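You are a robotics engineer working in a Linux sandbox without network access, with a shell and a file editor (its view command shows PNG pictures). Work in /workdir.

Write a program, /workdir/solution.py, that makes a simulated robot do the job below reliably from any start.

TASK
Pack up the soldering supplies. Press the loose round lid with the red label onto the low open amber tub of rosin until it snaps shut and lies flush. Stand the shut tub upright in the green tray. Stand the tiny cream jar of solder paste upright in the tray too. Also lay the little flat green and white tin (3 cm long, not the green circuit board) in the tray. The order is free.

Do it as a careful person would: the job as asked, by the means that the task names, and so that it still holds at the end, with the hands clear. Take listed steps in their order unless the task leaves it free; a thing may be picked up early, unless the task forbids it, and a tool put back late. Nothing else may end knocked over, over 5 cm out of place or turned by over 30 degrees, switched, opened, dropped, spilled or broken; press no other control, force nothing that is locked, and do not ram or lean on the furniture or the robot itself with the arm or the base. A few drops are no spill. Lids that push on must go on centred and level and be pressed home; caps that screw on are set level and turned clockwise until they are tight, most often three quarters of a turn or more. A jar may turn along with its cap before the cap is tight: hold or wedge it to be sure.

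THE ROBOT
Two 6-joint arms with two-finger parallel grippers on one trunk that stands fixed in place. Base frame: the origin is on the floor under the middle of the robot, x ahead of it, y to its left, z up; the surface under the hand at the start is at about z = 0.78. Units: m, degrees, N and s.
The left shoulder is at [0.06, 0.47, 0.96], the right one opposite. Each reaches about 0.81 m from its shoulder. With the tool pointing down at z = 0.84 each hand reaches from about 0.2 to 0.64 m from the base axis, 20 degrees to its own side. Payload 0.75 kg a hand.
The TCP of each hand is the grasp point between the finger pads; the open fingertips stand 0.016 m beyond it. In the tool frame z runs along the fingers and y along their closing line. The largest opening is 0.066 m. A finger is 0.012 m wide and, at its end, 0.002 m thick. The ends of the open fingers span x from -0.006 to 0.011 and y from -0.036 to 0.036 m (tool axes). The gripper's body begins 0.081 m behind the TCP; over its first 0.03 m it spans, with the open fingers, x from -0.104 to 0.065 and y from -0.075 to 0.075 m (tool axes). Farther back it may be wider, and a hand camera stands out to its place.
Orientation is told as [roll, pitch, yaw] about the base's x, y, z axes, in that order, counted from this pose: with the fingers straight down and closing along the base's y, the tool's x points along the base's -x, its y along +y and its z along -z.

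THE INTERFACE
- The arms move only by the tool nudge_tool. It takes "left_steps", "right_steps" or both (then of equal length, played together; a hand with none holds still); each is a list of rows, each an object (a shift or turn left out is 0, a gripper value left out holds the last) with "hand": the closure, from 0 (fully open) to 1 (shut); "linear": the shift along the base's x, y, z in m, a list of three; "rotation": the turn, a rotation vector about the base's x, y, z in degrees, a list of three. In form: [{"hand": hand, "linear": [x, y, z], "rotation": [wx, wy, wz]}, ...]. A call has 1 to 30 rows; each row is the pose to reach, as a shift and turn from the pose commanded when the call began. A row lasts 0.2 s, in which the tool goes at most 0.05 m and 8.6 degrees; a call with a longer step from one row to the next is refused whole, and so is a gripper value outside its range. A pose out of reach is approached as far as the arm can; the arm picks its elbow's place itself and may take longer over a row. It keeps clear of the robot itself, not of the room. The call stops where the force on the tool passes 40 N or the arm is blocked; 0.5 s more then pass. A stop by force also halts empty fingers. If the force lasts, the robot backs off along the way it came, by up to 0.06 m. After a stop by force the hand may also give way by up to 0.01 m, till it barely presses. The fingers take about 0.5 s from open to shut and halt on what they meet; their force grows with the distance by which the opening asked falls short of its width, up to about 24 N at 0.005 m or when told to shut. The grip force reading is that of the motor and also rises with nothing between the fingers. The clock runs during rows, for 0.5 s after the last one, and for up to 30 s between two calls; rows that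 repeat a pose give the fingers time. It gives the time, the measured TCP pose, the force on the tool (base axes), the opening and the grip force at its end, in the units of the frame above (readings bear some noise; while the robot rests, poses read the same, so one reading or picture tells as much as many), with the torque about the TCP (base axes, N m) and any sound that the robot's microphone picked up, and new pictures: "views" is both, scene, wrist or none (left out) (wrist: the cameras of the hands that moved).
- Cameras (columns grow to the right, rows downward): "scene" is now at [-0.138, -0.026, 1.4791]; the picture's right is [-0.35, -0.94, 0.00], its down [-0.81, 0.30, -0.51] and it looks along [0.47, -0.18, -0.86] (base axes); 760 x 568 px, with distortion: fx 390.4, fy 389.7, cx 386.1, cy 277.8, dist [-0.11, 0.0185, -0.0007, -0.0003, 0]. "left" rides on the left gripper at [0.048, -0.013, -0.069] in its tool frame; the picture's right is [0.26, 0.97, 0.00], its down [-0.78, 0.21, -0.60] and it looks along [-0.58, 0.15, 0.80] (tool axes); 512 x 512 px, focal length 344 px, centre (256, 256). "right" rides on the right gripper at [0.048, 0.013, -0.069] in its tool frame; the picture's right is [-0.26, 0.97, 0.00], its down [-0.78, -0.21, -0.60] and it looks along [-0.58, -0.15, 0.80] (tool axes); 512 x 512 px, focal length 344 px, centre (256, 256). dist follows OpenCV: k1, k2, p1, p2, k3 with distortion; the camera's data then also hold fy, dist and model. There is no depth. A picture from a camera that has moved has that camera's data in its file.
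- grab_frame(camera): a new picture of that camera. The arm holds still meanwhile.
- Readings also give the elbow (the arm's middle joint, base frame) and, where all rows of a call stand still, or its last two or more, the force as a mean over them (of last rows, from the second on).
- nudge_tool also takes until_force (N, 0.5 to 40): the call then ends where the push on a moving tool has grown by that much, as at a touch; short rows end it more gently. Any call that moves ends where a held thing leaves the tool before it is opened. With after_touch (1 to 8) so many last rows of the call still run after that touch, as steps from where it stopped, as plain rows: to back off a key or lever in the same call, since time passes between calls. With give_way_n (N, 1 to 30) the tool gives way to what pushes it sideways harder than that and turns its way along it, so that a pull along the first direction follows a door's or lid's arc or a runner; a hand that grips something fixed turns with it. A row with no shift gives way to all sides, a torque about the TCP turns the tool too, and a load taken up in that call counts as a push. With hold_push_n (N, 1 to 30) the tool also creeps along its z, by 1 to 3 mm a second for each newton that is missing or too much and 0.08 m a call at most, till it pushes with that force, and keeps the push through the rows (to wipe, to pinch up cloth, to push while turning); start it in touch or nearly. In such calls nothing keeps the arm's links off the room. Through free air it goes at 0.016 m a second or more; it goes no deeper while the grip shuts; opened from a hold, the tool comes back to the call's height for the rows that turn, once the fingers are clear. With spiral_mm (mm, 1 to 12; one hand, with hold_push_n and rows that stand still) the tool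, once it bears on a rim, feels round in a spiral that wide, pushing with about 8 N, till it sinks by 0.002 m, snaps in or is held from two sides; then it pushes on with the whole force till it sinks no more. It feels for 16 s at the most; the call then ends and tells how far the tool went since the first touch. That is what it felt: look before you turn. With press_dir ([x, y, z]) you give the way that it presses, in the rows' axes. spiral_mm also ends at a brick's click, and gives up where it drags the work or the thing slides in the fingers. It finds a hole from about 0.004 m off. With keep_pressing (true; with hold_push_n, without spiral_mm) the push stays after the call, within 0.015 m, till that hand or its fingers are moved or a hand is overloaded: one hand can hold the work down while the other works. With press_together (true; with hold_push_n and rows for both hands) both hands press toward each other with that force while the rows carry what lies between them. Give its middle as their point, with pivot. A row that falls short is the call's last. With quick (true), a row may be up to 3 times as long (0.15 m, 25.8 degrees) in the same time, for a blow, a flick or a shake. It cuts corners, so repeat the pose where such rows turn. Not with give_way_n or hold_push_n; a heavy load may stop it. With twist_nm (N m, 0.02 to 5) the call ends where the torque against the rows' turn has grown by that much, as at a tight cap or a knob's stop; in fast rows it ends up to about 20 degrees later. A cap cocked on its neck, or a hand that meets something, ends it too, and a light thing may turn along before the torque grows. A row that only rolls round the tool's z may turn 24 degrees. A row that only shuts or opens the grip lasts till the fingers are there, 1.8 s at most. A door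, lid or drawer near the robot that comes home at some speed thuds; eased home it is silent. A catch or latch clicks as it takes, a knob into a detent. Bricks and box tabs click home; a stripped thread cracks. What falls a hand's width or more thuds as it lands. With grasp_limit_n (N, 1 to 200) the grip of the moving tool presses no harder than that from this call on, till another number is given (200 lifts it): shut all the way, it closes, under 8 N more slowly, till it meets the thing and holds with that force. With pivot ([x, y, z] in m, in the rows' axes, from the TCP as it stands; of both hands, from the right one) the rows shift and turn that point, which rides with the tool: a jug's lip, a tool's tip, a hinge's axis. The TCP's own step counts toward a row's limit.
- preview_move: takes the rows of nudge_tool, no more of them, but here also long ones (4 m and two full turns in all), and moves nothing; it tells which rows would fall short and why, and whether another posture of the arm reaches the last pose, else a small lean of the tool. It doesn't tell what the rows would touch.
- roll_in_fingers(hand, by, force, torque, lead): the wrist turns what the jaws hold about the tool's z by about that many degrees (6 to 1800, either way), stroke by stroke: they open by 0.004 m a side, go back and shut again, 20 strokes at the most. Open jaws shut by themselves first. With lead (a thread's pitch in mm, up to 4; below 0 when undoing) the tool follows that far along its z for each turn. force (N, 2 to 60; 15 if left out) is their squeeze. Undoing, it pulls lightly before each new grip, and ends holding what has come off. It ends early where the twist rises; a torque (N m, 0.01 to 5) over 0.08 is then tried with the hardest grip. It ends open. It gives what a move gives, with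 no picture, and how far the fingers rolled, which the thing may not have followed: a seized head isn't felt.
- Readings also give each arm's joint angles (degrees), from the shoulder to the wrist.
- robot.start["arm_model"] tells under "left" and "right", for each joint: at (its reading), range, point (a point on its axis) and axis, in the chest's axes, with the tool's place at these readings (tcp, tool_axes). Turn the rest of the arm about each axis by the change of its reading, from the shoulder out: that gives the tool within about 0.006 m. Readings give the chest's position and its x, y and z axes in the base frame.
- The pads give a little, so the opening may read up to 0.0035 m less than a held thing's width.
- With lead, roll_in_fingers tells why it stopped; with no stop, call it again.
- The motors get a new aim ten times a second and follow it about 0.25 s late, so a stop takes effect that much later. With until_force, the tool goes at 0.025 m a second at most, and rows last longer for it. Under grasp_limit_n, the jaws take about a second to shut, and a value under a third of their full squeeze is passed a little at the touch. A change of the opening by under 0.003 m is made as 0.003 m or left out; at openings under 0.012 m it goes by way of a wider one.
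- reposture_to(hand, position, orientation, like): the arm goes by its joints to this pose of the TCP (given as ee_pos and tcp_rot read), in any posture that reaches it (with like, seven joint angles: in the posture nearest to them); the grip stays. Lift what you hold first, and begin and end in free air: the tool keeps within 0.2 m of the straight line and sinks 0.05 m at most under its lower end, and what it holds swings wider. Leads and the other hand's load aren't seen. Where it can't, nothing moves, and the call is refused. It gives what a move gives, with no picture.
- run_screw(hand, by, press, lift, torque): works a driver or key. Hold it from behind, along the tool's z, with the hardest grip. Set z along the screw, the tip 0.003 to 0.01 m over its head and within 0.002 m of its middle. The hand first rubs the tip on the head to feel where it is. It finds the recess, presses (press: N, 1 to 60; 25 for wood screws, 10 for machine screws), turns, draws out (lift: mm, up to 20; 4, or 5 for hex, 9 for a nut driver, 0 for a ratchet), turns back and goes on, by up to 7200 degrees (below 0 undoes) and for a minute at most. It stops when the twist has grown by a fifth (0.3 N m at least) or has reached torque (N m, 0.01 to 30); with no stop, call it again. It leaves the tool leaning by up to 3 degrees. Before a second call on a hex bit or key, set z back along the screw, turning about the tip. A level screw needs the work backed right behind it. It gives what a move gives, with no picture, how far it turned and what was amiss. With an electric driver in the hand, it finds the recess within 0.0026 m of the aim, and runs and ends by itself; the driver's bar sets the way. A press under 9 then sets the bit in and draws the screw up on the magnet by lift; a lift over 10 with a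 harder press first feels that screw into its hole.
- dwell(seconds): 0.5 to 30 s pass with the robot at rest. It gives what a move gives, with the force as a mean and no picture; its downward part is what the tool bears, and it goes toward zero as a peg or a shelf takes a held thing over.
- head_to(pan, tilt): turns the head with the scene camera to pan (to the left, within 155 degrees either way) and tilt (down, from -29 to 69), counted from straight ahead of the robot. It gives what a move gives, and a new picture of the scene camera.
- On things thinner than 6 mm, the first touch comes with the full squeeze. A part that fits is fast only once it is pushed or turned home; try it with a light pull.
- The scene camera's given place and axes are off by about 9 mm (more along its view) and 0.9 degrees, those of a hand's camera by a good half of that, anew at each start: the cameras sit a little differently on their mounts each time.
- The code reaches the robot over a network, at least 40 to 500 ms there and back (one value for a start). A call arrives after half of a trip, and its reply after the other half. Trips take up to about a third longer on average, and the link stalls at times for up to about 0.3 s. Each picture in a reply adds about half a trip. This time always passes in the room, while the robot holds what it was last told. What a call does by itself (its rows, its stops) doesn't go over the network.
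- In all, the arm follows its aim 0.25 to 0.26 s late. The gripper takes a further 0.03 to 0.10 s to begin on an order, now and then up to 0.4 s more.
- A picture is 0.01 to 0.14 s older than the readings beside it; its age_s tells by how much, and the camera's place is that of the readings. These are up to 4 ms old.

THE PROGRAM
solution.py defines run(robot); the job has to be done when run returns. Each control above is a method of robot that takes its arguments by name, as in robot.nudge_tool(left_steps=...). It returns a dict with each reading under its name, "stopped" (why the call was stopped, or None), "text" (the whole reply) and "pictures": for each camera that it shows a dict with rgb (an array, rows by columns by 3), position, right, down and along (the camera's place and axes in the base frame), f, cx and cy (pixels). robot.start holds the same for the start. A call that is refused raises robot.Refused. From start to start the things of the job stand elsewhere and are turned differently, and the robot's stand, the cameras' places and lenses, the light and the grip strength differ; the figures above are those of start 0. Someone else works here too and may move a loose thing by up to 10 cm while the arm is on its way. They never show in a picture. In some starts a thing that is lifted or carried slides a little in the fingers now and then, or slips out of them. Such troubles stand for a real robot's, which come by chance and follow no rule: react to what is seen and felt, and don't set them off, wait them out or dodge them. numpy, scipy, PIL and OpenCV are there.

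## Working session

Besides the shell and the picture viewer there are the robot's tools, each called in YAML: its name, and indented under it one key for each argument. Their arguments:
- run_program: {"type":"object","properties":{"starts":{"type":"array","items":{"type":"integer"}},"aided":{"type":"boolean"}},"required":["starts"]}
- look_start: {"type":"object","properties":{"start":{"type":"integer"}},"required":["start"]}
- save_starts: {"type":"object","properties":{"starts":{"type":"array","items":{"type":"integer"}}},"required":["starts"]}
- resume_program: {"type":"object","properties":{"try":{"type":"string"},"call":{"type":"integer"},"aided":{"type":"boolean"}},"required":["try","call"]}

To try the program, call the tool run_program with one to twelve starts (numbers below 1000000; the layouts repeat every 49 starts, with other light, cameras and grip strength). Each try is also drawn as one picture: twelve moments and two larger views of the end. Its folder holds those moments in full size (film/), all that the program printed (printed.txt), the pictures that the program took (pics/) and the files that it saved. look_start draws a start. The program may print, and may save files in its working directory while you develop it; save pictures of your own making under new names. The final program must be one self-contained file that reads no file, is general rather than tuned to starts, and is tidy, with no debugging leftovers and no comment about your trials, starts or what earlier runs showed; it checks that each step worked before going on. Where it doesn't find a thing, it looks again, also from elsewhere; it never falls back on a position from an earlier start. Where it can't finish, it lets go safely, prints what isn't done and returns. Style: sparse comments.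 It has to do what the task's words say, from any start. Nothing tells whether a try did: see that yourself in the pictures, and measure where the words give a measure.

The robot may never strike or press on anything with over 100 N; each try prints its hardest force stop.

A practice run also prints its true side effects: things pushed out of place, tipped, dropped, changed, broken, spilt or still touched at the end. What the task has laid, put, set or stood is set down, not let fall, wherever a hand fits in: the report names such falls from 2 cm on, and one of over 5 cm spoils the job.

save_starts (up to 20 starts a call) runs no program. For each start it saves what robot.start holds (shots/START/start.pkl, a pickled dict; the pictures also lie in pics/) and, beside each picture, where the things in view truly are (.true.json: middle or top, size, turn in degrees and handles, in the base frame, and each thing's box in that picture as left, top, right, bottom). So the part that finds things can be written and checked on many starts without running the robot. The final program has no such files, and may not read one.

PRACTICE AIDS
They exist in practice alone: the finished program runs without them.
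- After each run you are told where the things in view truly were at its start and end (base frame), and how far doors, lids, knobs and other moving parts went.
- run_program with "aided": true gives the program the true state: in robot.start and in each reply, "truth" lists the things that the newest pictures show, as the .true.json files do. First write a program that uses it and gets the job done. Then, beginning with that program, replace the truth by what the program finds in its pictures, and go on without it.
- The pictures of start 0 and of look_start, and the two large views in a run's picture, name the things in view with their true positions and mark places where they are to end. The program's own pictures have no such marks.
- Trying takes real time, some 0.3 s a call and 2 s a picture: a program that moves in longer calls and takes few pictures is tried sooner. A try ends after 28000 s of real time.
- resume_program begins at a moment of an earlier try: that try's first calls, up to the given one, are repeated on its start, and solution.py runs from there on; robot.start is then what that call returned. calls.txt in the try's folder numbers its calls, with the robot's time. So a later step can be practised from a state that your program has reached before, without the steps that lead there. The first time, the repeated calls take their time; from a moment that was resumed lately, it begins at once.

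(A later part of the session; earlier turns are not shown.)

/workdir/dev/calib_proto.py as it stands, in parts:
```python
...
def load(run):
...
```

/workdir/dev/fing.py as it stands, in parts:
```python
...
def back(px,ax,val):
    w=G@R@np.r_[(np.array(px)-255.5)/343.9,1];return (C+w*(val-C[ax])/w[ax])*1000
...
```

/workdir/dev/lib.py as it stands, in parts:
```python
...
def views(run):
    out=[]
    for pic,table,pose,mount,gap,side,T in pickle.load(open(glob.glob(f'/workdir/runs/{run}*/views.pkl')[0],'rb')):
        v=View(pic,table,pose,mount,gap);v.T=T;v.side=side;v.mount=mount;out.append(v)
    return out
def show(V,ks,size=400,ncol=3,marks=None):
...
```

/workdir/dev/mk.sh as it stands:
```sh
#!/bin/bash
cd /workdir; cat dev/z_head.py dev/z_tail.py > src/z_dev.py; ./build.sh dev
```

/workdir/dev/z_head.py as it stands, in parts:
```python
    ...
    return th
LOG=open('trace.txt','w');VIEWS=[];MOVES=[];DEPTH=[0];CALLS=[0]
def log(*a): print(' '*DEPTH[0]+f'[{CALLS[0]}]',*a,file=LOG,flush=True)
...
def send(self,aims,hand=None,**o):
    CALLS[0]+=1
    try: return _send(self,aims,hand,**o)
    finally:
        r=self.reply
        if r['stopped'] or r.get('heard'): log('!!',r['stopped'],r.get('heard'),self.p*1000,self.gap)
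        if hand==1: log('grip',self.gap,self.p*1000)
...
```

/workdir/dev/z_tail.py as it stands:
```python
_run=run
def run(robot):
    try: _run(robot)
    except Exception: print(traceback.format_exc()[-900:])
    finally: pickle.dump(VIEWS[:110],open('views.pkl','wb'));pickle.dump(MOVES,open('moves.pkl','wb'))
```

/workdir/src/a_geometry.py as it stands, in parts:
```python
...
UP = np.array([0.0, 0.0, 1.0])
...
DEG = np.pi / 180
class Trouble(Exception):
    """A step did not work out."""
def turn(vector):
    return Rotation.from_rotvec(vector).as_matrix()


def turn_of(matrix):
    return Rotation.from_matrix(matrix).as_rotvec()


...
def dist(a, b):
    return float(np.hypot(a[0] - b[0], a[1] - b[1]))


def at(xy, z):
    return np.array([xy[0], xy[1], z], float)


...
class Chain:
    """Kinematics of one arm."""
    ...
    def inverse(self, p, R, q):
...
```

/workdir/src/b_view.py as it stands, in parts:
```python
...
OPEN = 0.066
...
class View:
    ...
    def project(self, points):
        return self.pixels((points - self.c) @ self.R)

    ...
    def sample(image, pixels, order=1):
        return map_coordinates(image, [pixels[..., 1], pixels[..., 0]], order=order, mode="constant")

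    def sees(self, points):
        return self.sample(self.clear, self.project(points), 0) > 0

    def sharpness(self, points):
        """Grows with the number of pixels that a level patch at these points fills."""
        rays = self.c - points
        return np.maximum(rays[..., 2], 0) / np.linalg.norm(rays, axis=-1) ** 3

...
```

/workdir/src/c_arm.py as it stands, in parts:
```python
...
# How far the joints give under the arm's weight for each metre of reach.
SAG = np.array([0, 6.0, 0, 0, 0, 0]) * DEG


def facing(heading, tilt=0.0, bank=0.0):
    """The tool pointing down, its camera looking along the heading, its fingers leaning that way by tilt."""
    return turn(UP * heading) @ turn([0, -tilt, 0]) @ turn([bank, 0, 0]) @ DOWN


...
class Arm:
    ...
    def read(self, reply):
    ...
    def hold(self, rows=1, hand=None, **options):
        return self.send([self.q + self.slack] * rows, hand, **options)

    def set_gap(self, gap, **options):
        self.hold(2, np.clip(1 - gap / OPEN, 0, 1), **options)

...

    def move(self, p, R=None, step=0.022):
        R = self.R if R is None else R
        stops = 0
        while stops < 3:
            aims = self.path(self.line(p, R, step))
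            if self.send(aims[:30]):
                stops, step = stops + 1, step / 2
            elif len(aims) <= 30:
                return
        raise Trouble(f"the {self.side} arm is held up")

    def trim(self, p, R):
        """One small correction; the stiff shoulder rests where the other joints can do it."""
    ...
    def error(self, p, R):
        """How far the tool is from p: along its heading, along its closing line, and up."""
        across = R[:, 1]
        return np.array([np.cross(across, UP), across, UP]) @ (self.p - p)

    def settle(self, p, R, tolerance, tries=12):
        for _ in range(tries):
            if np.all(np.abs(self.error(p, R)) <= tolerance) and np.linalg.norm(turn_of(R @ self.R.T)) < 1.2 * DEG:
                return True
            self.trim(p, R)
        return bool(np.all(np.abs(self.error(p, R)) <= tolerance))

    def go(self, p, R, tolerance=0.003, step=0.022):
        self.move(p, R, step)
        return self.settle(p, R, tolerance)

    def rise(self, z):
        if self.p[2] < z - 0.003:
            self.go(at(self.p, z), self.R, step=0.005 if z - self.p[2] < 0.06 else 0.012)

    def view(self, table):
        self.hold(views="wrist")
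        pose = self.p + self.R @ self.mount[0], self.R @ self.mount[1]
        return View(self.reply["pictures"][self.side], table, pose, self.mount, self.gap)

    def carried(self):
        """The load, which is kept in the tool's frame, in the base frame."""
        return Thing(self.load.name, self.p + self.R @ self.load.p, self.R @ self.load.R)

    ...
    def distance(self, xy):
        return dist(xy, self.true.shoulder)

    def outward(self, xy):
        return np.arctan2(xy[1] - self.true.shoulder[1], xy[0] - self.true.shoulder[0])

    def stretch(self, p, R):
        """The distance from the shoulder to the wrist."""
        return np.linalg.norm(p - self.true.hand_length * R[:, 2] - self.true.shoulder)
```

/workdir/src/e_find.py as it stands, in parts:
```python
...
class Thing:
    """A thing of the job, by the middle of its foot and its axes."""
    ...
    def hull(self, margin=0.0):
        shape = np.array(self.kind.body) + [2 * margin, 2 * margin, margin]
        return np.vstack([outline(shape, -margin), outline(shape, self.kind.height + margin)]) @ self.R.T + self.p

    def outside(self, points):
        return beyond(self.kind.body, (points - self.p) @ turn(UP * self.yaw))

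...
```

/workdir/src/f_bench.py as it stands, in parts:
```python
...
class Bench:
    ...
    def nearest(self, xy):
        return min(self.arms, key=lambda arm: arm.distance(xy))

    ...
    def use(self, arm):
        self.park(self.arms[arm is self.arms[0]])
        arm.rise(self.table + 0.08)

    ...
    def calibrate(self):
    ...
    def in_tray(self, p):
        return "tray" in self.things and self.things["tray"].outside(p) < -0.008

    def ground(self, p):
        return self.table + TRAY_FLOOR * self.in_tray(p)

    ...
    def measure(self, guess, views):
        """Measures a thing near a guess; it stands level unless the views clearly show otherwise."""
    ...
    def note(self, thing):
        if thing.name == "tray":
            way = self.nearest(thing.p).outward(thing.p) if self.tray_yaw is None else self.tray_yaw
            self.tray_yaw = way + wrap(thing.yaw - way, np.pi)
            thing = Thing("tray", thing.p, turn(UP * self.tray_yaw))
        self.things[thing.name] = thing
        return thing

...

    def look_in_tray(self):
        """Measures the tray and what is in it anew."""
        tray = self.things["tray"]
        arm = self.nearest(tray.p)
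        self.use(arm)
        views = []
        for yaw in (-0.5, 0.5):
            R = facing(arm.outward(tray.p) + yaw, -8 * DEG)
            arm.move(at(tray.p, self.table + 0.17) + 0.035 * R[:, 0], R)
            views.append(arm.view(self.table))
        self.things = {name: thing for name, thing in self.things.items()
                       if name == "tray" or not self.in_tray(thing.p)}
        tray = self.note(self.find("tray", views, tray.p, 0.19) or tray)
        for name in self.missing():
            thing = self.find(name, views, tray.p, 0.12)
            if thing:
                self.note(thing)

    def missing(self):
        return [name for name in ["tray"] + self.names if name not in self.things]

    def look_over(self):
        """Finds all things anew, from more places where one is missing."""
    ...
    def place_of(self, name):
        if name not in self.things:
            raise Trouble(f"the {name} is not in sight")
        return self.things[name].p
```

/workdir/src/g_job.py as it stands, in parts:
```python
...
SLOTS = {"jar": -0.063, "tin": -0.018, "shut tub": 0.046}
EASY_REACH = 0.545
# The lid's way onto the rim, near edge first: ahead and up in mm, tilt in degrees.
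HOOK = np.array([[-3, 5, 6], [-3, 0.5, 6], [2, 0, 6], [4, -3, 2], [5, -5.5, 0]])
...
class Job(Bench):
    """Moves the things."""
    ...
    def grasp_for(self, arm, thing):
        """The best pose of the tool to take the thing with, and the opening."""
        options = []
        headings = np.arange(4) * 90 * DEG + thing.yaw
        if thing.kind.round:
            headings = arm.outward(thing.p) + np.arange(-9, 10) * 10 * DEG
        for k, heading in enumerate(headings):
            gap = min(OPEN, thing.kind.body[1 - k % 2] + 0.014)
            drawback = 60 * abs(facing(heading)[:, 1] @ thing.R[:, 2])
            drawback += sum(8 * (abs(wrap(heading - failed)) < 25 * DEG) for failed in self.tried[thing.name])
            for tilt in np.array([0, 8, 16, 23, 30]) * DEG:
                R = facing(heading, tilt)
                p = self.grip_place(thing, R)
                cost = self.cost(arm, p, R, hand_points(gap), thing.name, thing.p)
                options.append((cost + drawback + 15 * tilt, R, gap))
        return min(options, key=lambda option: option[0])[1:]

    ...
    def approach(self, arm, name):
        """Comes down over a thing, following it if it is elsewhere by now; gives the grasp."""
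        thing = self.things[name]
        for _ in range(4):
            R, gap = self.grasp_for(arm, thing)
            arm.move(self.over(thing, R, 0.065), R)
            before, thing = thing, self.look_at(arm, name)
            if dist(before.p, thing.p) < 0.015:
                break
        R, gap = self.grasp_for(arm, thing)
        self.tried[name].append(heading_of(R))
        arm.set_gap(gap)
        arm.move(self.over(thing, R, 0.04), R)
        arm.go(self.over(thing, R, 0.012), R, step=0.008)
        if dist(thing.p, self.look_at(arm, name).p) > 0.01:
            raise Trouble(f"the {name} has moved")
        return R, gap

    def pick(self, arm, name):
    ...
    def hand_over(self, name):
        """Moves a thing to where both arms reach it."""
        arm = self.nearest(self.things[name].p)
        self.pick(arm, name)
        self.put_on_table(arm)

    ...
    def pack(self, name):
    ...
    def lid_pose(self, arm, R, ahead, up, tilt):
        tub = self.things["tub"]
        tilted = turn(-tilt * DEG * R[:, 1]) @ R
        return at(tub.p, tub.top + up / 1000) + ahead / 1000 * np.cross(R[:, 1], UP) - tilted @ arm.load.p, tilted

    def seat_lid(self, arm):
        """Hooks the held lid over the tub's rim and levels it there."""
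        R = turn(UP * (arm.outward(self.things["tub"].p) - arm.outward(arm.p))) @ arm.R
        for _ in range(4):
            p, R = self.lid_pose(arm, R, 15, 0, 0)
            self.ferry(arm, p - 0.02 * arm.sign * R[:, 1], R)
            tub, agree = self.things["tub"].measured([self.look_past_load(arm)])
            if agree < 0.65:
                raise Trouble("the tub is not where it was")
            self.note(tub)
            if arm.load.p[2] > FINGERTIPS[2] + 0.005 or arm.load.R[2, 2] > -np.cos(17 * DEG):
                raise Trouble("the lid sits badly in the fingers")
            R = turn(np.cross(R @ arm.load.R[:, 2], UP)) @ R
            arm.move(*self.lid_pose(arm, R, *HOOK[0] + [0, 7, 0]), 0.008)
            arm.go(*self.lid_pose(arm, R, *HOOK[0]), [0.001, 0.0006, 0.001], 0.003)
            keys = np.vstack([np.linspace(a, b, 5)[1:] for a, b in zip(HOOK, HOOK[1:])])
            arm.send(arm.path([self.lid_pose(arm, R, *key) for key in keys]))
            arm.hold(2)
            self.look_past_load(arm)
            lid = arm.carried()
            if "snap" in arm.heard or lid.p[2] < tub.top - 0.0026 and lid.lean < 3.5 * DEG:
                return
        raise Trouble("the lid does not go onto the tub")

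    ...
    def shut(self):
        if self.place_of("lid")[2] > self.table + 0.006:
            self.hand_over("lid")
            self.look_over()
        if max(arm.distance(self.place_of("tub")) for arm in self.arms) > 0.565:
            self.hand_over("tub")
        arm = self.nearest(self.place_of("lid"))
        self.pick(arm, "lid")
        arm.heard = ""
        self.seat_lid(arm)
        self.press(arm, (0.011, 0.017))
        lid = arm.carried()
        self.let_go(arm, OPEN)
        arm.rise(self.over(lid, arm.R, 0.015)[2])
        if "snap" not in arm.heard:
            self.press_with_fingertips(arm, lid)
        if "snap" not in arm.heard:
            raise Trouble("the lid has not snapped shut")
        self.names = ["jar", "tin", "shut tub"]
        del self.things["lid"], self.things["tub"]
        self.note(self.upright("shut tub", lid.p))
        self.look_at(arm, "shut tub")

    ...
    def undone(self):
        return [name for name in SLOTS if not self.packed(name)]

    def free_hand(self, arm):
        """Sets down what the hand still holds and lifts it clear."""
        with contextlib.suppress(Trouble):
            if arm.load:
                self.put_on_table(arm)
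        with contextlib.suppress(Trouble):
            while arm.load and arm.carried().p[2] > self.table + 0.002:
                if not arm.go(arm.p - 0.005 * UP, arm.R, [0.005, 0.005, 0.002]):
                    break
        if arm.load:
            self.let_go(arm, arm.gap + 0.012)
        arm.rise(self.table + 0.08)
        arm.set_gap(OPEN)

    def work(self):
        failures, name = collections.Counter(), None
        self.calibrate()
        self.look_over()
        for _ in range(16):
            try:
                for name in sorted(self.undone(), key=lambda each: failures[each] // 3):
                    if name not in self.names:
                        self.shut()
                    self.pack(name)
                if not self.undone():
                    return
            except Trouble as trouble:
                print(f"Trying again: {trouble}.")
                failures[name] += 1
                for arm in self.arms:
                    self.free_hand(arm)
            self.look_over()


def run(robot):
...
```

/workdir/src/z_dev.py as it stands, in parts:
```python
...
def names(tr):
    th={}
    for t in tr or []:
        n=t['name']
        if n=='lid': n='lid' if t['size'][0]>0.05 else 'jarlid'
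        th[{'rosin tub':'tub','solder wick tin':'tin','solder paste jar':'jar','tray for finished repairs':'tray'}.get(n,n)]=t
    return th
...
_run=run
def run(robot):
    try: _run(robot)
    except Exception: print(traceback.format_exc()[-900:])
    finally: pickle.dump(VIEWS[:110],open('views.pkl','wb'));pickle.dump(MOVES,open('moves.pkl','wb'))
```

```bash
cd /workdir; grep -E "TROUBLE|!!|shut\(\)|hand_over|load |grip |seat_lid|finger" runs/018_start36/trace.txt | grep -v "^\[[0-9]*\] shut() TR" | cut -c1-150 | head -75; for s in 39 1 31; do echo == $s; grep -E "TROUBLE|!!|load " runs/018_start$s/trace.txt | cut -c1-150; done
```

```text
  [54] grip 0.0292 [304.7 -38.8 806.6]
  [81] grip 0.02 [371.9 -19.2 796.7]
[94] shut()
 [94] hand_over(tub)
   [107] grip 0.054 [ 484.6   95.6  802.1]
  [138] grip 0.0604 [ 334.3   97.   796.9]
 [138] seat_lid(left)
  [142] load [ 2.9 -0.1 15.6] lean 0.7 <lid [284.8 -23.6 815.7] yaw -9 lean 0.1>
  [148] load [ 3.  -0.  18.3] lean 0.7 <lid [298.8  -7.8 799.1] yaw -10 lean 0.9>
  [152] load [ 3.  -0.  18.3] lean 0.7 <lid [284.3 -22.9 816.1] yaw -10 lean 0.5>
  [159] load [ 3.  -0.  18.3] lean 0.7 <lid [302.4 -13.4 799.1] yaw -10 lean 0.4>
  [162] load [ 3.  -0.  18.3] lean 0.7 <lid [289.4 -29.4 815.4] yaw -9 lean 0.2>
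  [168] load [ 3.  -0.  18.4] lean 0.7 <lid [307.3 -20.7 803.7] yaw -10 lean 0.9>
  [172] load [ 3.  -0.  18.4] lean 0.7 <lid [293.7 -35.5 816.5] yaw -10 lean 0.3>
  [177] load [ 3.  -0.  18.4] lean 0.8 <lid [311.1 -24.6 804.1] yaw -9 lean 0.8>
 [177] seat_lid(left) TROUBLE the lid does not go onto the tub
[207] shut()
  [222] grip 0.0608 [ 301.    53.1  796.9]
 [222] seat_lid(left)
  [225] load [ 2.6 -0.  15.5] lean 0.5 <lid [299.2 -44.  815.8] yaw -3 lean 0.5>
  [233] load [ 2.6 -0.  15.5] lean 0.5 <lid [311.7 -26.7 799.6] yaw -3 lean 0.5>
  [236] load [ 2.6 -0.1 15.5] lean 0.5 <lid [296.7 -42.8 815.8] yaw -3 lean 0.2>
  [243] load [ 2.5 -0.  15.6] lean 0.5 <lid [315.1 -33.4 800.5] yaw -3 lean 0.6>
  [247] load [ 2.5 -0.  15.6] lean 0.5 <lid [301.1 -48.8 814.9] yaw -3 lean 0.2>
  [258] load [ 2.6 -0.1 15.6] lean 0.6 <lid [318.1 -38.8 799.2] yaw -3 lean 0.3>
  [261] load [ 2.6 -0.1 15.6] lean 0.6 <lid [304.6 -53.8 811.9] yaw -3 lean 0.4>
  [269] load [ 2.5 -0.  15.6] lean 0.5 <lid [322.1 -44.6 799. ] yaw -3 lean 0.6>
 [269] seat_lid(left) TROUBLE the lid does not go onto the tub
[301] shut()
 [301] hand_over(tub)
   [311] grip 0.0556 [324.2 -42.8 801.6]
  [335] grip 0.0608 [ 303.6   51.8  797.3]
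 [335] seat_lid(left)
  [339] load [ 2.6 -0.1 15.5] lean 0.3 <lid [293.5 -48.2 817. ] yaw -4 lean 0.6>
  [348] load [ 2.6 -0.1 15.6] lean 0.3 <lid [305.5 -29.6 799.3] yaw -4 lean 0.6>
  [351] load [ 2.6 -0.1 15.6] lean 0.4 <lid [290.8 -45.3 815.3] yaw -4 lean 0.2>
  [356] load [ 2.7 -0.1 15.6] lean 0.5 <lid [309.7 -36.7 804.2] yaw -4 lean 0.8>
  [360] load [ 2.7 -0.1 15.6] lean 0.5 <lid [292.9 -53.1 813.5] yaw -4 lean 0.3>
  [365] load [ 2.7 -0.1 15.6] lean 0.6 <lid [309.7 -35.5 799.4] yaw -4 lean 0.4>
  [368] load [ 2.6 -0.1 15.6] lean 0.5 <lid [295.9 -53.2 816.5] yaw -4 lean 0.1>
  [377] load [ 2.7 -0.1 15.6] lean 0.7 <lid [313.  -40.4 799.1] yaw -4 lean 0.3>
 [377] seat_lid(left) TROUBLE the lid does not go onto the tub
[407] shut()
 [407] hand_over(tub)
   [421] grip 0.0556 [314.3 -39.2 800.4]
  [446] grip 0.0616 [ 302.    36.7  796.8]
 [446] seat_lid(left)
  [450] load [ 1.5 -0.1 15.6] lean 0.8 <lid [292.1 -65.4 816.7] yaw -4 lean 0.8>
  [455] load [ 1.5 -0.1 15.6] lean 0.8 <lid [304.2 -45.8 799.1] yaw -3 lean 0.6>
  [458] load [ 1.5 -0.1 15.6] lean 0.8 <lid [290.2 -61.6 816.7] yaw -4 lean 0.5>
  [474] load [ 1.5 -0.1 15.6] lean 0.8 <lid [307.6 -50.5 799.2] yaw -4 lean 0.6>
  [479] load [ 1.5 -0.1 15.6] lean 0.8 <lid [292.8 -67.9 814.3] yaw -4 lean 0.2>
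  [490] load [ 1.5 -0.1 15.7] lean 0.8 <lid [310.5 -55.9 799.1] yaw -4 lean 0.5>
  [493] load [ 1.5 -0.1 15.7] lean 0.8 <lid [298.4 -72.2 816.7] yaw -4 lean 0.6>
  [498] load [ 1.5 -0.1 15.7] lean 0.8 <lid [314.8 -60.2 799.4] yaw -4 lean 0.8>
 [498] seat_lid(left) TROUBLE the lid does not go onto the tub
[529] shut()
 [529] hand_over(tub)
   [539] grip 0.0556 [316.3 -57.9 801.8]
  [564] grip 0.0608 [ 303.    12.1  797.1]
 [564] seat_lid(left)
  [567] load [ 2.9 -0.1 15.7] lean 0.5 <lid [297.8 -79.6 817.7] yaw -3 lean 0.5>
  [577] load [ 2.8 -0.1 15.7] lean 0.2 <lid [313.7 -60.  799.2] yaw -2 lean 0.5>
   [581] settle([300.5 -79.6 829.6], R(h-65,t0), 0.003) TROUBLE a pose is out of reach
  [581] ferry(left, [300.5 -79.6 817.2], R(h-65,t0)) TROUBLE a pose is out of reach
 [581] seat_lid(left) TROUBLE a pose is out of reach
  [587] settle([299.4 -77.9 829.5], R(h-65,t0), 0.003) TROUBLE a move was refused (row 1 steps farther than a row can; nothing moved)
 [587] ferry(left, [ 303.2   13.4  795.9], R(h-65,t0)) TROUBLE a move was refused (row 1 steps farther than a row can; nothing moved)
  [620] !! stopped in row 1 (left hand): the force on the tool passed its limit at 40 N (the readings are from after the stop); the commanded pose is 
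[649] shut()
 [649] hand_over(tub)
  [656] pick(right, tub) TROUBLE the tub is not where it was
 [656] hand_over(tub) TROUBLE the tub is not where it was
[678] shut()
 [678] hand_over(tub)
== 39
  [138] load [ 2.5 -0.1 15.1] lean 0.2 <lid [285.3 -24.3 814. ] yaw -9 lean 0.3>
  [145] load [ 2.5 -0.1 15.2] lean 0.2 <lid [298.9  -7.9 802.7] yaw -9 lean 0.7>
  [149] load [ 2.5 -0.1 15.1] lean 0.2 <lid [283.9 -24.7 813.9] yaw -9 lean 0.3>
  [155] load [ 2.5 -0.1 15.1] lean 0.2 <lid [301.3 -14.2 798. ] yaw -9 lean 0.6>
 [156] !! None snap [302.9 -17.7 815.3] 0.0602
== 1
  [160] load [  2.4   0.   15.3] lean 0.6 <lid [274.8 -25.3 815.6] yaw -9 lean 0.4>
  [167] load [  2.4   0.   15.3] lean 0.6 <lid [288.9 -10.6 798.4] yaw -10 lean 0.4>
 [168] !! None snap [290.9 -13.5 818.7] 0.0605
== 31
 [75] pick(right, tin) TROUBLE the tin is not where it was
[75] pack(tin) TROUBLE the tin is not where it was
  [194] load [ 3.1 -0.1 16. ] lean 0.3 <lid [242.2 -22.6 812.6] yaw -13 lean 0.4>
  [201] load [ 3.2 -0.1 15.9] lean 0.3 <lid [254.6  -5.7 797.4] yaw -13 lean 0.1>
 [202] !! None snap [256.8  -9.9 813.7] 0.0603
```

```bash
cd /workdir && awk '/^  \[577\] load/,/^\[678\] shut/' runs/018_start36/trace.txt | grep -v "cand\|(tray\|(<tray\|jar\|tin" | cut -c1-175 | head -75; sed -n '/pack(tin)/,/TROUBLE/p' runs/018_start31/trace.txt | cut -c1-150 | head -20
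```

```text
  [577] load [ 2.8 -0.1 15.7] lean 0.2 <lid [313.7 -60.  799.2] yaw -2 lean 0.5>
  [577] ferry(left, [300.5 -79.6 817.2], R(h-65,t0))
   [578] move([314.9 -62.4 829.6], R(h-64,t1), 0.005) None n=1  err [ 1.3  0.7 -2. ] F [ 11. -23.  -4.]
   [578] settle([314.9 -62.4 829.6], R(h-64,t1), 0.003) True n=0  err [ 1.3  0.7 -2. ] F [ 11. -23.  -4.]
   [579] move([300.5 -79.6 829.6], R(h-65,t0), 0.012) None n=1  err [-2.5  1.6 -5.8] F [ 2. -4.  3.]
   [581] settle([300.5 -79.6 829.6], R(h-65,t0), 0.003) TROUBLE a pose is out of reach
  [581] ferry(left, [300.5 -79.6 817.2], R(h-65,t0)) TROUBLE a pose is out of reach
 [581] seat_lid(left) TROUBLE a pose is out of reach
[581] shut() TROUBLE a pose is out of reach
[581] free_hand(left)
 [581] place_for() -> ([ 303.2   13.4  795.9],R(h-65,t0),0.066)
 [581] ferry(left, [ 303.2   13.4  795.9], R(h-65,t0))
  [582] move([299.4 -77.9 829.5], R(h-65,t0), 0.005) None n=1  err [ 2.8  0.6  7.5] F [-2.  4.  0.]
  [587] settle([299.4 -77.9 829.5], R(h-65,t0), 0.003) TROUBLE a move was refused (row 1 steps farther than a row can; nothing moved)
 [587] ferry(left, [ 303.2   13.4  795.9], R(h-65,t0)) TROUBLE a move was refused (row 1 steps farther than a row can; nothing moved)
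 [588] move([305.3 -93.2 856.9], R(h-65,t6), 0.022) None n=1  err [-0.1 -0.4  0.9] F [ 10. -24.  -2.]
 [588] settle([305.3 -93.2 856.9], R(h-65,t6), (0.005,0.005,0.002)) True n=0  err [-0.1 -0.4  0.9] F [ 10. -24.  -2.]
 [589] move([304.9 -93.3 852.8], R(h-65,t6), 0.022) None n=1  err [-0.1 -0.1 -1.3] F [ 14. -31.  -3.]
 [589] settle([304.9 -93.3 852.8], R(h-65,t6), (0.005,0.005,0.002)) True n=0  err [-0.1 -0.1 -1.3] F [ 14. -31.  -3.]
 [590] move([304.8 -93.2 846.5], R(h-65,t6), 0.022) None n=1  err [ 0.6 -0.1  2.2] F [ 5. -9. -4.]
 [591] settle([304.8 -93.2 846.5], R(h-65,t6), (0.005,0.005,0.002)) True n=1  err [-0.1 -0.2 -1. ] F [  6. -15.  -2.]
 [592] move([304.6 -93.2 840.5], R(h-65,t6), 0.022) None n=1  err [ 0.1 -0.   5.2] F [-4.  9. -4.]
 [594] settle([304.6 -93.2 840.5], R(h-65,t6), (0.005,0.005,0.002)) True n=2  err [ 0.3 -0.1  1.4] F [-4. 11. -5.]
 [595] move([304.6 -93.5 836.9], R(h-65,t6), 0.022) None n=1  err [-1.3 -0.1 -4.5] F [ 2. -5. -1.]
 [601] settle([304.6 -93.5 836.9], R(h-65,t6), (0.005,0.005,0.002)) True n=6  err [-0.5  0.3 -0.5] F [  6. -15.   2.]
 [602] move([304.6 -92.9 831.4], R(h-65,t6), 0.022) None n=1  err [-0.9 -0.3 -3.7] F [ 3. -8.  3.]
 [603] settle([304.6 -92.9 831.4], R(h-65,t6), (0.005,0.005,0.002)) True n=1  err [ 0.5 -0.4  1.5] F [  4. -10.   3.]
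 [604] move([304.4 -93.5 827.9], R(h-65,t6), 0.022) None n=1  err [-1.   0.1 -2.2] F [-7. 15.  3.]
 [611] settle([304.4 -93.5 827.9], R(h-65,t6), (0.005,0.005,0.002)) True n=7  err [-1.  -0.2 -1.5] F [ 4. -7.  3.]
 [612] move([303.8 -92.7 821.4], R(h-65,t6), 0.022) None n=1  err [ 0.1 -0.4 -1.8] F [  8. -20.  15.]
 [612] settle([303.8 -92.7 821.4], R(h-65,t6), (0.005,0.005,0.002)) True n=0  err [ 0.1 -0.4 -1.8] F [  8. -20.  15.]
 [613] move([303.5 -93.  814.6], R(h-65,t6), 0.022) None n=1  err [ 0.5  0.1  4.9] F [  5. -13.  16.]
  [620] !! stopped in row 1 (left hand): the force on the tool passed its limit at 40 N (the readings are from after the stop); the commanded pose is now the measured one None
 [625] settle([303.5 -93.  814.6], R(h-65,t6), (0.005,0.005,0.002)) False n=12  err [ 1.9  0.2  4.9] F [  5. -11.  18.]
 [626] set_gap(0.066) None n=1  p [303.5 -94.9 819.5] gap 0.066 F [  8. -21.  21.]
 [627] move([303.5 -94.9 860.1], R(h-65,t7), 0.005) None n=1  err [-12.   -1.  -35.5] F [-11.  23.   1.]
 [630] settle([303.5 -94.9 860.1], R(h-65,t7), 0.003) True n=3  err [-1.5  0.3 -2.7] F [  6. -14.  -5.]
 [631] set_gap(0.066) None n=1  p [303.1 -93.5 858. ] gap 0.066 F [  5. -10.  -7.]
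[631] free_hand(right)
 [632] set_gap(0.066) None n=1  p [ 332.4 -419.  1011.3] gap 0.0656 F [ 2.  0.  0.]
[632] look_over()
 [633] move([  360.    280.   1020.1], R(h-42,t15)) None n=1  err [ 3.  -1.1  6.3] F [12. -8.  2.]
 [635] move([ 400.   140.   980.1], R(h-34,t10)) None n=1  err [-0.5  0.3 -0.7] F [-11.  11.  -2.]
 [637] move([ 250.   110.   980.1], R(h-52,t10)) None n=1  err [-0.6  0.9  1.9] F [ 10. -17.   2.]
 [639] move([  330.    420.   1000.1], R(h-10,t0)) None n=1  err [-1.2 -0.5  1.9] F [ 8. -2. -1.]
 [640] move([ 360.  -280.  1020.1], R(h42,t15)) None n=1  err [ 2.1 -0.8 -8.6] F [-12.  -9.  -6.]
 [642] move([ 400.  -140.   980.1], R(h34,t10)) None n=1  err [-1.2 -0.7  2.1] F [-15. -14.  -5.]
 [644] move([ 250.  -110.   980.1], R(h52,t10)) None n=1  err [ 0.7  1.2  0.9] F [  8.  14.   1.]
  [645] measure(<lid [302.  -86.  780.1] yaw 0 lean 0.0>, (view120,view121,view122,view123,view124,view125)) -> <lid [302.6 -85.7 780.1] yaw -0 lean 0.0>
 [645] find(lid, (view120,view121,view122,view123,view124,view125), [420. -40.], 0.34) -> <lid [302.6 -85.7 780.1] yaw -0 lean 0.0>
  [645] measure(<tub [312.  -50.  780.1] yaw 0 lean 0.0>, (view120,view121,view122,view123,view124,view125)) -> <tub [313.  -52.8 780.1] yaw -0 lean 0.0>
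 [645] find(tub, (view120,view121,view122,view123,view124,view125), [420. -40.], 0.34) -> <tub [313.  -52.8 780.1] yaw -0 lean 0.0>
 [645] look_in_tray()
  [646] move([ 379.7 -206.5  955. ], R(h9,t8)) None n=1  err [ 0.8  0.  -1.1] F [-13. -10.  -4.]
  [648] move([ 399.8 -232.9  955. ], R(h66,t8)) None n=1  err [ 1.6 -1.2  4.2] F [ 4.  4. -4.]
[649] shut()
 [649] hand_over(tub)
  [649] pick(right, tub)
   [650] set_gap(0.066) None n=1  p [ 401.1 -232.7  959.7] gap 0.0656 F [ 4.  5. -4.]
   [650] grasp_for(right, <tub [313.  -52.8 780.1] yaw -0 lean 0.0>) -> (R(h69,t0),0.066)
   [651] move([314.2 -49.8 881.7], R(h69,t0)) None n=1  err [-1.4 -1.1 -3. ] F [ -6. -12.   2.]
   [652] measure(<tub [313.  -52.8 780.1] yaw -0 lean 0.0>, (view128)) -> <tub [312.1 -52.  780.1] yaw 0 lean 0.0>
   [652] grasp_for(right, <tub [312.1 -52.  780.1] yaw 0 lean 0.0>) -> (R(h69,t0),0.066)
   [653] set_gap(0.066) None n=1  p [314.7 -51.  878.6] gap 0.0656 F [ -8. -13.   1.]
   [654] move([313.3 -48.9 856.7], R(h69,t0)) None n=1  err [-1.7  1.2 -2.2] F [ 2.  2.  6.]
   [655] move([313.3 -48.9 828.7], R(h69,t0), 0.008) None n=1  err [-1.2  0.2  0.4] F [ 1.  4.  5.]
   [655] settle([313.3 -48.9 828.7], R(h69,t0), 0.003) True n=0  err [-1.2  0.2  0.4] F [ 1.  4.  5.]
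   [656] measure(<tub [312.1 -52.  780.1] yaw 0 lean 0.0>, (view129)) -> None
    [656] measure(<tub [312.1 -50.  780.1] yaw 0 lean 0.0>, (view129)) -> None
   [656] find(tub, (view129), [312.1 -52.  780.1], 0.12) -> None
  [656] pick(right, tub) TROUBLE the tub is not where it was
 [656] hand_over(tub) TROUBLE the tub is not where it was
[656] shut() TROUBLE the tub is not where it was
[656] free_hand(left)
 [657] set_gap(0.066) None n=1  p [  328.3   420.3  1003.9] gap 0.066 F [ 3. -1. -0.]
[68] pack(tin)
 [68] pick(right, tin)
  [69] set_gap(0.066) None n=1  p [ 335.8 -166.4  953.9] gap 0.066 F [-4. -5. -2.]
  [69] grasp_for(right, <tin [ 302.5   83.7  779.6] yaw 91 lean 0.0>) -> (R(h91,t23),0.035)
  [70] move([ 303.3   51.   868.2], R(h91,t23)) None n=1  err [-1.5  0.6  3.8] F [ -7. -13.   2.]
  [71] measure(<tin [ 302.5   83.7  779.6] yaw 91 lean 0.0>, (view24)) -> <tin [ 302.7   83.3  779.6] yaw 91 lean 0.0>
  [71] grasp_for(right, <tin [ 302.7   83.3  779.6] yaw 91 lean 0.0>) -> (R(h91,t23),0.035)
  [72] set_gap(0.035) None n=1  p [ 303.2   50.   871.7] gap 0.035 F [ -8. -15.   1.]
  [73] move([ 303.2   61.2  843.2], R(h91,t23)) None n=1  err [-0.8 -0.9 -1. ] F [ -7. -17.   2.]
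  [74] move([ 302.9   73.1  815.2], R(h91,t23), 0.008) None n=1  err [-0.1  0.3  1.3] F [-10. -17.   2.]
  [74] settle([ 302.9   73.1  815.2], R(h91,t23), 0.003) True n=0  err [-0.1  0.3  1.3] F [-10. -17.   2.]
  [75] measure(<tin [ 302.7   83.3  779.6] yaw 91 lean 0.0>, (view25)) -> None
   [75] cand (0.2407,[ 295.7  159.3  779.6],0.5236)
  [75] find(tin, (view25), [ 302.7   83.3  779.6], 0.12) -> None
 [75] pick(right, tin) TROUBLE the tin is not where it was
[75] pack(tin) TROUBLE the tin is not where it was
[75] free_hand(left)
 [76] set_gap(0.066) None n=1  p [  330.2   420.9  1003.8] gap 0.066 F [ 2. -1. -0.]
[76] free_hand(right)
 [77] move([ 301.9   73.4  859.6], R(h92,t23), 0.005) None n=1  err [ 1.1 -1.2 -3.9] F [ 0. -1. -7.]
```

```bash
cd /workdir && cat > /tmp/t.py <<'E'
exec(open('dev/lib.py').read())
st=pickle.load(open('shots/0/start.pkl','rb'));c=Chain(st,'left')
print(c.points,c.hand_length,np.linalg.norm(c.points[2]-c.points[1])+np.linalg.norm(c.points[4]-c.points[2]),c.limits/DEG)
for d in (0.52,0.545,0.565,0.58,0.59,0.6):
    p=np.array([0.06+d*np.cos(-1.1),0.47+d*np.sin(-1.1),0.82]);R=facing(-1.1)
    try: print(d,np.linalg.norm(p-c.hand_length*R[:,2]-c.shoulder),c.inverse(p,R,c.q0)/DEG)
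    except Trouble: print(d,'no')
V=views('018_start31');v=V[25]
t=Thing('tin',np.array([0.3027,0.0833,v.table]),turn(UP*91*DEG))
import copy
w=copy.copy(v);w.rgb=(v.rgb*(0.4+0.6*v.clear[...,None])).astype(np.uint8)
show([V[24],v,w],range(3),400,3,{1:[t.hull()[::3]]})
E
python3 /tmp/t.py
```

```text
[[ 0.06  0.47  0.91]
 [ 0.06  0.47  0.96]
 [ 0.13  0.34  1.23]
 [ 0.23  0.17  1.25]
 [ 0.28  0.08  1.26]
 [ 0.28  0.08  1.16]] 0.19971572296642043 0.6058778010389423 [[-175.  175.]
 [-104.   70.]
 [   2.  178.]
 [-175.  175.]
 [-105.  126.]
 [-175.  175.]]
0.52 0.5234175843142856 [63.02 42.32 71.67  0.   66.05 -0.05]
0.545 0.5482617692028164 [63.02 47.61 61.55  0.   70.87 -0.05]
0.565 0.5681469594826696 [63.02 52.64 51.82  0.   75.58 -0.05]
0.58 0.5830660061857511 [63.02 57.31 42.7   0.   80.03 -0.05]
0.59 0.5930143063783556 [63.02 61.33 34.78  0.   83.93 -0.05]
0.6 0.6029643169951289 [63.02 67.61 22.27  0.   90.15 -0.05]
```

View /tmp/a.png

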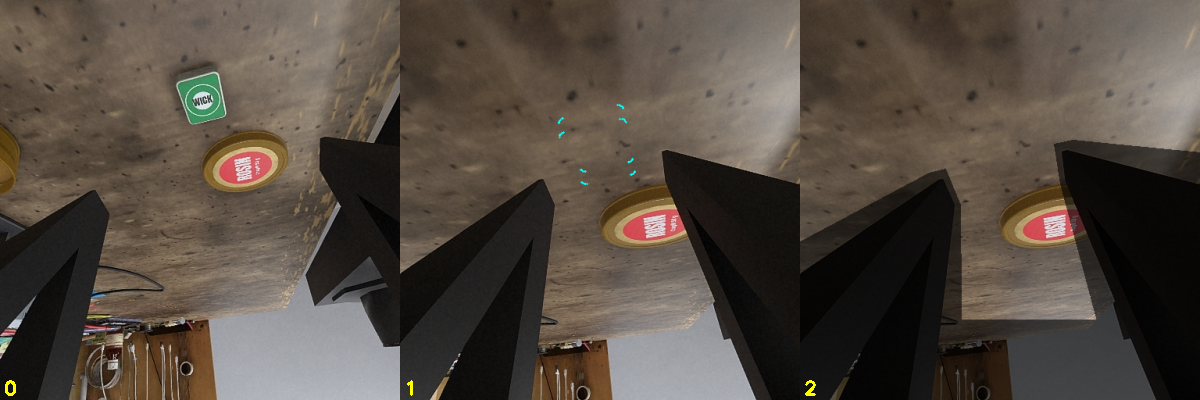

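```bash
cd /workdir && python3 - <<'E'
def sub(path,a,b):
    s=open(path).read(); assert s.count(a)==1,(path,a,s.count(a)); open(path,'w').write(s.replace(a,b))
p='src/c_arm.py'
sub(p,'''SAG = np.array([0, 6.0, 0, 0, 0, 0]) * DEG
''','''SAG = np.array([0, 6.0, 0, 0, 0, 0]) * DEG
EASY_REACH, FULL_REACH = 0.545, 0.598
''')
sub(p,'''    def move(self, p, R=None, step=0.022):
        R = self.R if R is None else R
        stops = 0
''','''    def move(self, p, R, step=0.022):
        if self.stretch(p, R) > FULL_REACH:
            raise Trouble(f"a place is too far for the {self.side} arm")
        stops = 0
''')
sub(p,'''        for _ in range(tries):
            if np.all(np.abs(self.error(p, R)) <= tolerance) and np.linalg.norm(turn_of(R @ self.R.T)) < 1.2 * DEG:
                return True
            self.trim(p, R)
        return''','''        """Corrects the pose, but does not go on pushing against what holds the tool back."""
        strain = 0.0
        for _ in range(tries):
            if np.all(np.abs(self.error(p, R)) <= tolerance) and np.linalg.norm(turn_of(R @ self.R.T)) < 1.2 * DEG:
                break
            before = np.linalg.norm(p - self.p)
            self.trim(p, R)
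            after = np.linalg.norm(p - self.p)
            strain = strain + after if abs(after - before) < 0.15 * before else 0.0
            if strain > 0.008:
                break
        return''')
sub(p,'''        if self.p[2] < z - 0.003:
            self.go(at(self.p, z), self.R, step=0.005 if z - self.p[2] < 0.06 else 0.012)
''','''        if self.p[2] < z - 0.003:
            p = at(self.p, z)
            excess = max(0.0, self.stretch(p, self.R) - FULL_REACH + 0.005)
            p -= turn(UP * self.outward(p)) @ [1.2 * excess, 0, 0]
            self.go(p, self.R, step=0.005 if z - self.p[2] < 0.06 else 0.012)
''')
p='src/f_bench.py'
s=open(p).read()
i,j=s.index('    def look_in_tray('),s.index('        self.things = {name: thing for')
s=s[:i]+'''    def views_of(self, arm, p, distance):
        """Two views of a place from above, from either side."""
        self.use(arm)
        views = []
        for yaw in (-0.5, 0.5):
            R = facing(arm.outward(p) + yaw, max(0.0, arm.distance(p) - 0.52) / (distance + 0.16) - 8 * DEG)
            arm.move(at(p, self.table) - R @ [-0.35 * distance, 0, distance], R)
            views.append(arm.view(self.table))
        return views

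    def look_in_tray(self):
        """Measures the tray and what is in it anew."""
        tray = self.things["tray"]
        views = self.views_of(self.nearest(tray.p), tray.p, 0.165)
'''+s[j:]
open(p,'w').write(s)
p='src/g_job.py'
sub(p,'EASY_REACH = 0.545\n','')
sub(p,'[0, 8, 16, 23, 30]','[0, 8, 16, 23, 30, 37, 44]')
sub(p,'''                break
        R, gap = self.grasp_for(arm, thing)
        self.tried''','''                break
        if thing.lean > DEG or abs(thing.p[2] - self.ground(thing.p)) > 0.001:
            thing = self.note(self.measure(thing, self.views_of(arm, thing.p, 0.11)) or thing)
        R, gap = self.grasp_for(arm, thing)
        self.tried''')
sub(p,'''        for _ in range(4):
            p, R = self.lid_pose(arm, R, 15, 0, 0)
''','''        for depth in (0.0012, 0.0006, 0.0, -0.0006):
            if arm.distance(self.things["tub"].p) > 0.578:
                raise Trouble("the tub has slid too far")
            p, R = self.lid_pose(arm, R, 15, 0, 0)
''')
sub(p,'tub.top - 0.0026 and','tub.top - depth and')
sub(p,'''        if self.place_of("lid")[2] > self.table + 0.006:
''','''        if "tub" not in self.things or dist(self.place_of("lid"), self.place_of("tub")) < 0.058:
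''')
sub(p,'''        arm = self.nearest(self.things[name].p)
        self.pick(arm, name)
''','''        arm = self.nearest(self.place_of(name))
        self.pick(arm, name)
''')
sub(p,'''                if not arm.go(arm.p - 0.005 * UP, arm.R, [0.005, 0.005, 0.002]):
                    break
''','''                if not arm.go(arm.p - 0.005 * UP, arm.R, [0.005, 0.005, 0.003]):
                    break
''')
s=open(p).read()
i,j=s.index('    def work('),s.index('def run(')
s=s[:i]+'''    def work(self):
        failures, name = collections.Counter(), None
        self.calibrate()
        for _ in range(14):
            try:
                self.look_over()
                for name in sorted(self.undone(), key=lambda each: failures[each] // 3):
                    if name not in self.names:
                        self.shut()
                    self.pack(name)
                if not self.undone():
                    return
            except Trouble as trouble:
                print(f"Trying again: {trouble}.")
                failures[name] += 1
                for arm in self.arms:
                    self.free_hand(arm)


'''+s[j:]
open(p,'w').write(s)
sub('dev/z_tail.py','VIEWS[:110]','VIEWS[:170]')
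E
cat > dev/z_drop.py <<'E'
def tr(job,arm):
    arm.view(job.table);T=names(arm.reply.get('truth'))
    return {k:(np.round(np.array(t['centre'])*1000).astype(int).tolist(),t.get('tilt')) for k,t in T.items() if k in('jar','tin','lid','tub')}
PLAN=DROPS
_ferry=Job.ferry
def ferry(self,arm,p,R):
    name=arm.load.name;goal=p+R@arm.load.p
    if PLAN.get(name) and (name=='lid' and dist(goal,self.things['tub'].p)<0.04 or self.in_tray(goal)):
        off=PLAN[name].pop(0);start=arm.carried().p
        way=np.linspace(start,goal,400)
        d=self.things['tub'].outside(way) if name=='lid' else self.things['tray'].outside(way)
        k=np.argmax(d<off) if (d<off).any() else 399
        q=arm.p+(p-arm.p)*k/399;Q=turn(turn_of(R@arm.R.T)*k/399)@arm.R
        top=self.things['tub' if name=='lid' else 'tray'].top
        arm.rise(arm.p[2]+top+0.012-arm.carried().hull()[:,2].min())
        arm.go(at(q,arm.p[2]),Q,step=0.012)
        arm.load=None;arm.set_gap(min(OPEN,arm.gap+0.006));arm.hold(4);arm.rise(self.table+0.1)
        print('DROP',name,off,tr(self,arm).get('tub' if name=='shut tub' else name))
        raise Trouble('dropped')
    return _ferry(self,arm,p,R)
Job.ferry=ferry
E
cat > dev/mkdrop.sh <<'E'
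#!/bin/bash
cd /workdir; (cat dev/z_head.py; echo "DROPS=$1"; cat dev/z_drop.py dev/z_tail.py) > src/z_dev.py; ./build.sh dev
E
chmod +x dev/mkdrop.sh; dev/mkdrop.sh "{'tin':[0.002],'lid':[0.008,-0.02],'shut tub':[0.006]}"
```

```text
(no output)
```

run_program:
  starts: [36]
  aided: true

```text
start 36: the program ran to its end; ended at 2759 s after 1114 calls; force stops 0; side effects: wick tin tipped; solder wick tin was let fall 3 cm into its place; picture: runs/019_start36/film.png
truly, at the start (base frame, m): rosin tub middle [0.478, 0.098, 0.791], turned 62.0 degrees; solder wick tin middle [0.368, -0.018, 0.783], turned -88.0 degrees; finished tray top [0.407, -0.196, 0.784], turned 126.0 degrees; solder paste jar middle [0.3, -0.04, 0.795], turned -90.0 degrees; lid middle [0.33, 0.1, 0.784], turned -90.0 degrees; lid middle [0.3, -0.04, 0.807], turned -90.0 degrees; tray for finished repairs middle [0.407, -0.196, 0.793], turned 126.0 degrees; soldering iron middle [0.565, 0.076, 0.811], turned 0.0 degrees; speaker board middle [0.525, -0.05, 0.781], turned -90.0 degrees; iron rest middle [0.565, 0.085, 0.8], turned -90.0 degrees; brass wool middle [0.675, 0.05, 0.794]; brass wool pot middle [0.675, 0.05, 0.795], turned -90.0 degrees; iron cord middle [0.552, 0.348, 0.786]; screw dish middle [0.695, 0.15, 0.787], turned -90.0 degrees; yellow cloth middle [0.711, -0.284, 0.783], its own corners [[0.63, -0.212, 0.787], [0.64, -0.359, 0.783], [0.787, -0.354, 0.784], [0.774, -0.211, 0.783]], 100% lying open; spare battery middle [0.722, -0.125, 0.782], turned 94.0 degrees
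truly, at the end (base frame, m): rosin tub middle [0.442, -0.184, 0.795], turned 175.0 degrees; solder wick tin middle [0.354, -0.123, 0.783], turned -69.0 degrees; finished tray top [0.4, -0.207, 0.784], turned 125.0 degrees; solder paste jar middle [0.351, -0.242, 0.799], turned -120.0 degrees; lid middle [0.351, -0.242, 0.811], turned -120.0 degrees; tray for finished repairs middle [0.4, -0.207, 0.793], turned 125.0 degrees; iron cord middle [0.552, 0.348, 0.786]; lid middle [0.442, -0.184, 0.804], turned -41.0 degrees; station heat knob middle [0.649, 0.364, 0.807], turned to -120.0 degrees (shut -120.0, open 120.0); SIM adapter middle [0.632, 0.373, 0.781], turned 4.0 degrees; plastic card middle [0.666, 0.406, 0.78], turned -178.0 degrees; sticker film middle [0.678, 0.453, 0.781], turned -166.0 degrees; soldering station middle [0.688, 0.344, 0.805], turned -148.0 degrees; SIM adapter middle [0.696, 0.496, 0.78], turned -147.0 degrees; soldering iron middle [0.565, 0.076, 0.811], turned 0.0 degrees; connector strip middle [0.72, 0.461, 0.781], turned -165.0 degrees
truly, parts that move: station heat knob turns from -120 (shut) to 120 (open) degrees: -120 at the start, -120 to -120 on the way, -120 at the end; station power switch turns from -10 (shut) to 10 (open) degrees: -10 at the start, -10 to -10 on the way, -10 at the end
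DROP tin 0.002 ([360, -121, 783], 180)
Trying again: dropped.
Trying again: the tin is not in sight.
Trying again: the tin is not in sight.
DROP lid 0.008 ([304, 32, 797], 26)
Trying again: dropped.
DROP lid -0.02 ([293, -35, 797], 26)
Trying again: dropped.
DROP shut tub 0.006 ([393, -119, 804], 37)
Trying again: dropped.
Trying again: the tin is not in sight.
Trying again: the tin is not in sight.
Trying again: the tin is not in sight.
Trying again: the tin is not in sight.
Trying again: the tin is not in sight.
Trying again: the tin is not in sight.
Trying again: the tin is not in sight.
Trying again: the tin is not in sight.
Not done: the tin is not in the tray.
```

```bash
cd /workdir && cat > /tmp/t.py <<'E'
exec(open('dev/lib.py').read())
V=views('019')
p=np.array([0.360,-0.121,0.786]);ims=[]
c=[(v.sharpness(p)*v.sees(p[None])[0],k) for k,v in enumerate(V) if 26<=k<60]
for s,k in sorted(c,reverse=True)[:12]:
    v=V[k];x,y=v.project(p);r=int(0.035*344/np.linalg.norm(v.c-p))
    im=cv2.getRectSubPix(v.rgb,(2*r,2*r),(float(x),float(y)));im=cv2.resize(im,(200,200),interpolation=cv2.INTER_CUBIC);cv2.putText(im,str(k),(4,194),0,0.6,(255,255,0),2);ims.append(im)
    px=v.project(p[None]+[0,0,0]);print(k,[round(float(v.sample(m,px)[0]),2) for m in (v.light,v.warm,v.yellow)])
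cv2.imwrite('/tmp/a.png',np.vstack([np.hstack(ims[:6]),np.hstack(ims[6:])])[...,::-1])
E
python3 /tmp/t.py; grep -E "!!|load |grip |hand_over" runs/019*/trace.txt | cut -c1-130 | head -40
```

```text
26 [2.72, 0.02, 0.01]
46 [1.8, 0.01, 0.03]
49 [2.4, 0.02, 0.0]
43 [2.0, 0.03, 0.02]
33 [2.23, 0.02, 0.0]
57 [2.32, 0.02, 0.0]
45 [2.33, 0.0, 0.02]
55 [2.45, 0.01, 0.02]
31 [2.44, 0.02, 0.01]
47 [1.98, 0.01, 0.02]
56 [2.06, 0.02, 0.01]
32 [2.09, 0.01, 0.02]
  [54] grip 0.0292 [303.8 -39.2 807.6]
  [79] grip 0.02 [371.9 -17.2 797.8]
 [248] hand_over(tub)
   [266] grip 0.0544 [ 484.    95.5  803.7]
  [289] grip 0.0604 [ 333.8   97.   796.7]
 [348] hand_over(lid)
   [366] grip 0.0628 [ 303.9   28.2  809.1]
  [446] grip 0.0628 [ 365.6    1.6  798. ]
 [506] hand_over(lid)
   [522] grip 0.0624 [295.5 -30.  806.6]
  [606] grip 0.0624 [366.1  -2.5 798.8]
  [610] load [  3.4   0.   18.5] lean 8.1 <lid [ 294.4   23.9  814.4] yaw 6 lean 0.2>
  [618] load [  3.4   0.   18.6] lean 8.1 <lid [ 296.9    5.1  798.3] yaw 7 lean 0.4>
 [619] !! None snap [ 298.5    6.4  817.2] 0.0608
  [634] grip 0.0624 [ 298.4    8.4  803.1]
  [875] grip 0.0576 [ 397.2 -123.8  813. ]
```

View /tmp/a.png

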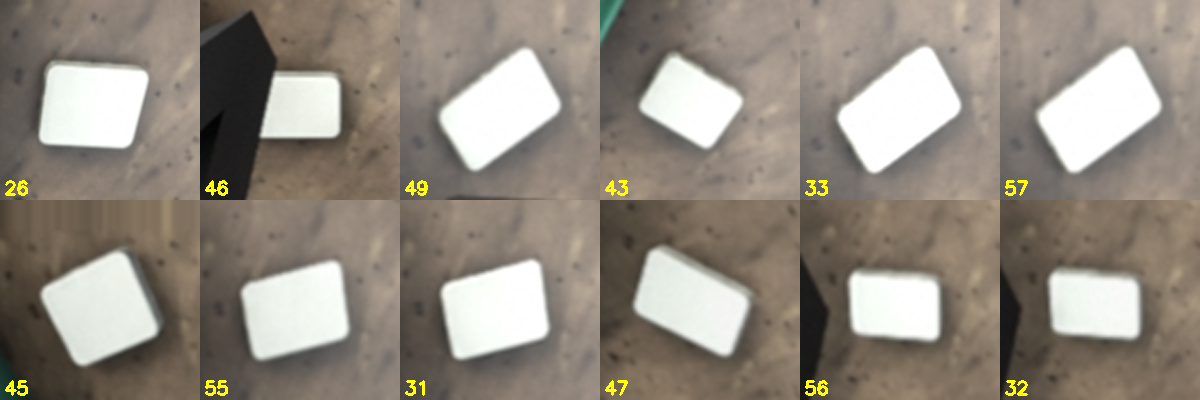

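```bash
cd /workdir && python3 - <<'E'
def sub(path,a,b):
    s=open(path).read(); assert s.count(a)==1,(path,a,s.count(a)); open(path,'w').write(s.replace(a,b))
sub('src/g_job.py','key=lambda each: failures[each] // 3):','key=lambda each: failures[each] // 3 + 9 * (each in self.missing())):')
sub('dev/z_head.py',"    CALLS[0]+=1\n","    CALLS[0]+=1\n    if CALLS[0]>LIMIT[0]: raise RuntimeError('dev cut-off')\n")
sub('dev/z_head.py',"VIEWS=[];","VIEWS=[];LIMIT=[480];")
sub('dev/z_tail.py',"[-900:]","[-300:]")
E
dev/mk.sh; cat > dev/sum.sh <<'E'
#!/bin/bash
for d in /workdir/runs/$1*; do echo "== $(basename $d)"; grep -E "TROUBLE|!!|load " $d/trace.txt | awk '!(/TROUBLE/ && p==$1){print} {p=(/TROUBLE/)?$1:""}' | cut -c1-${2:-125} | head -${3:-14}; done
E
chmod +x dev/sum.sh
```

```text
(no output)
```

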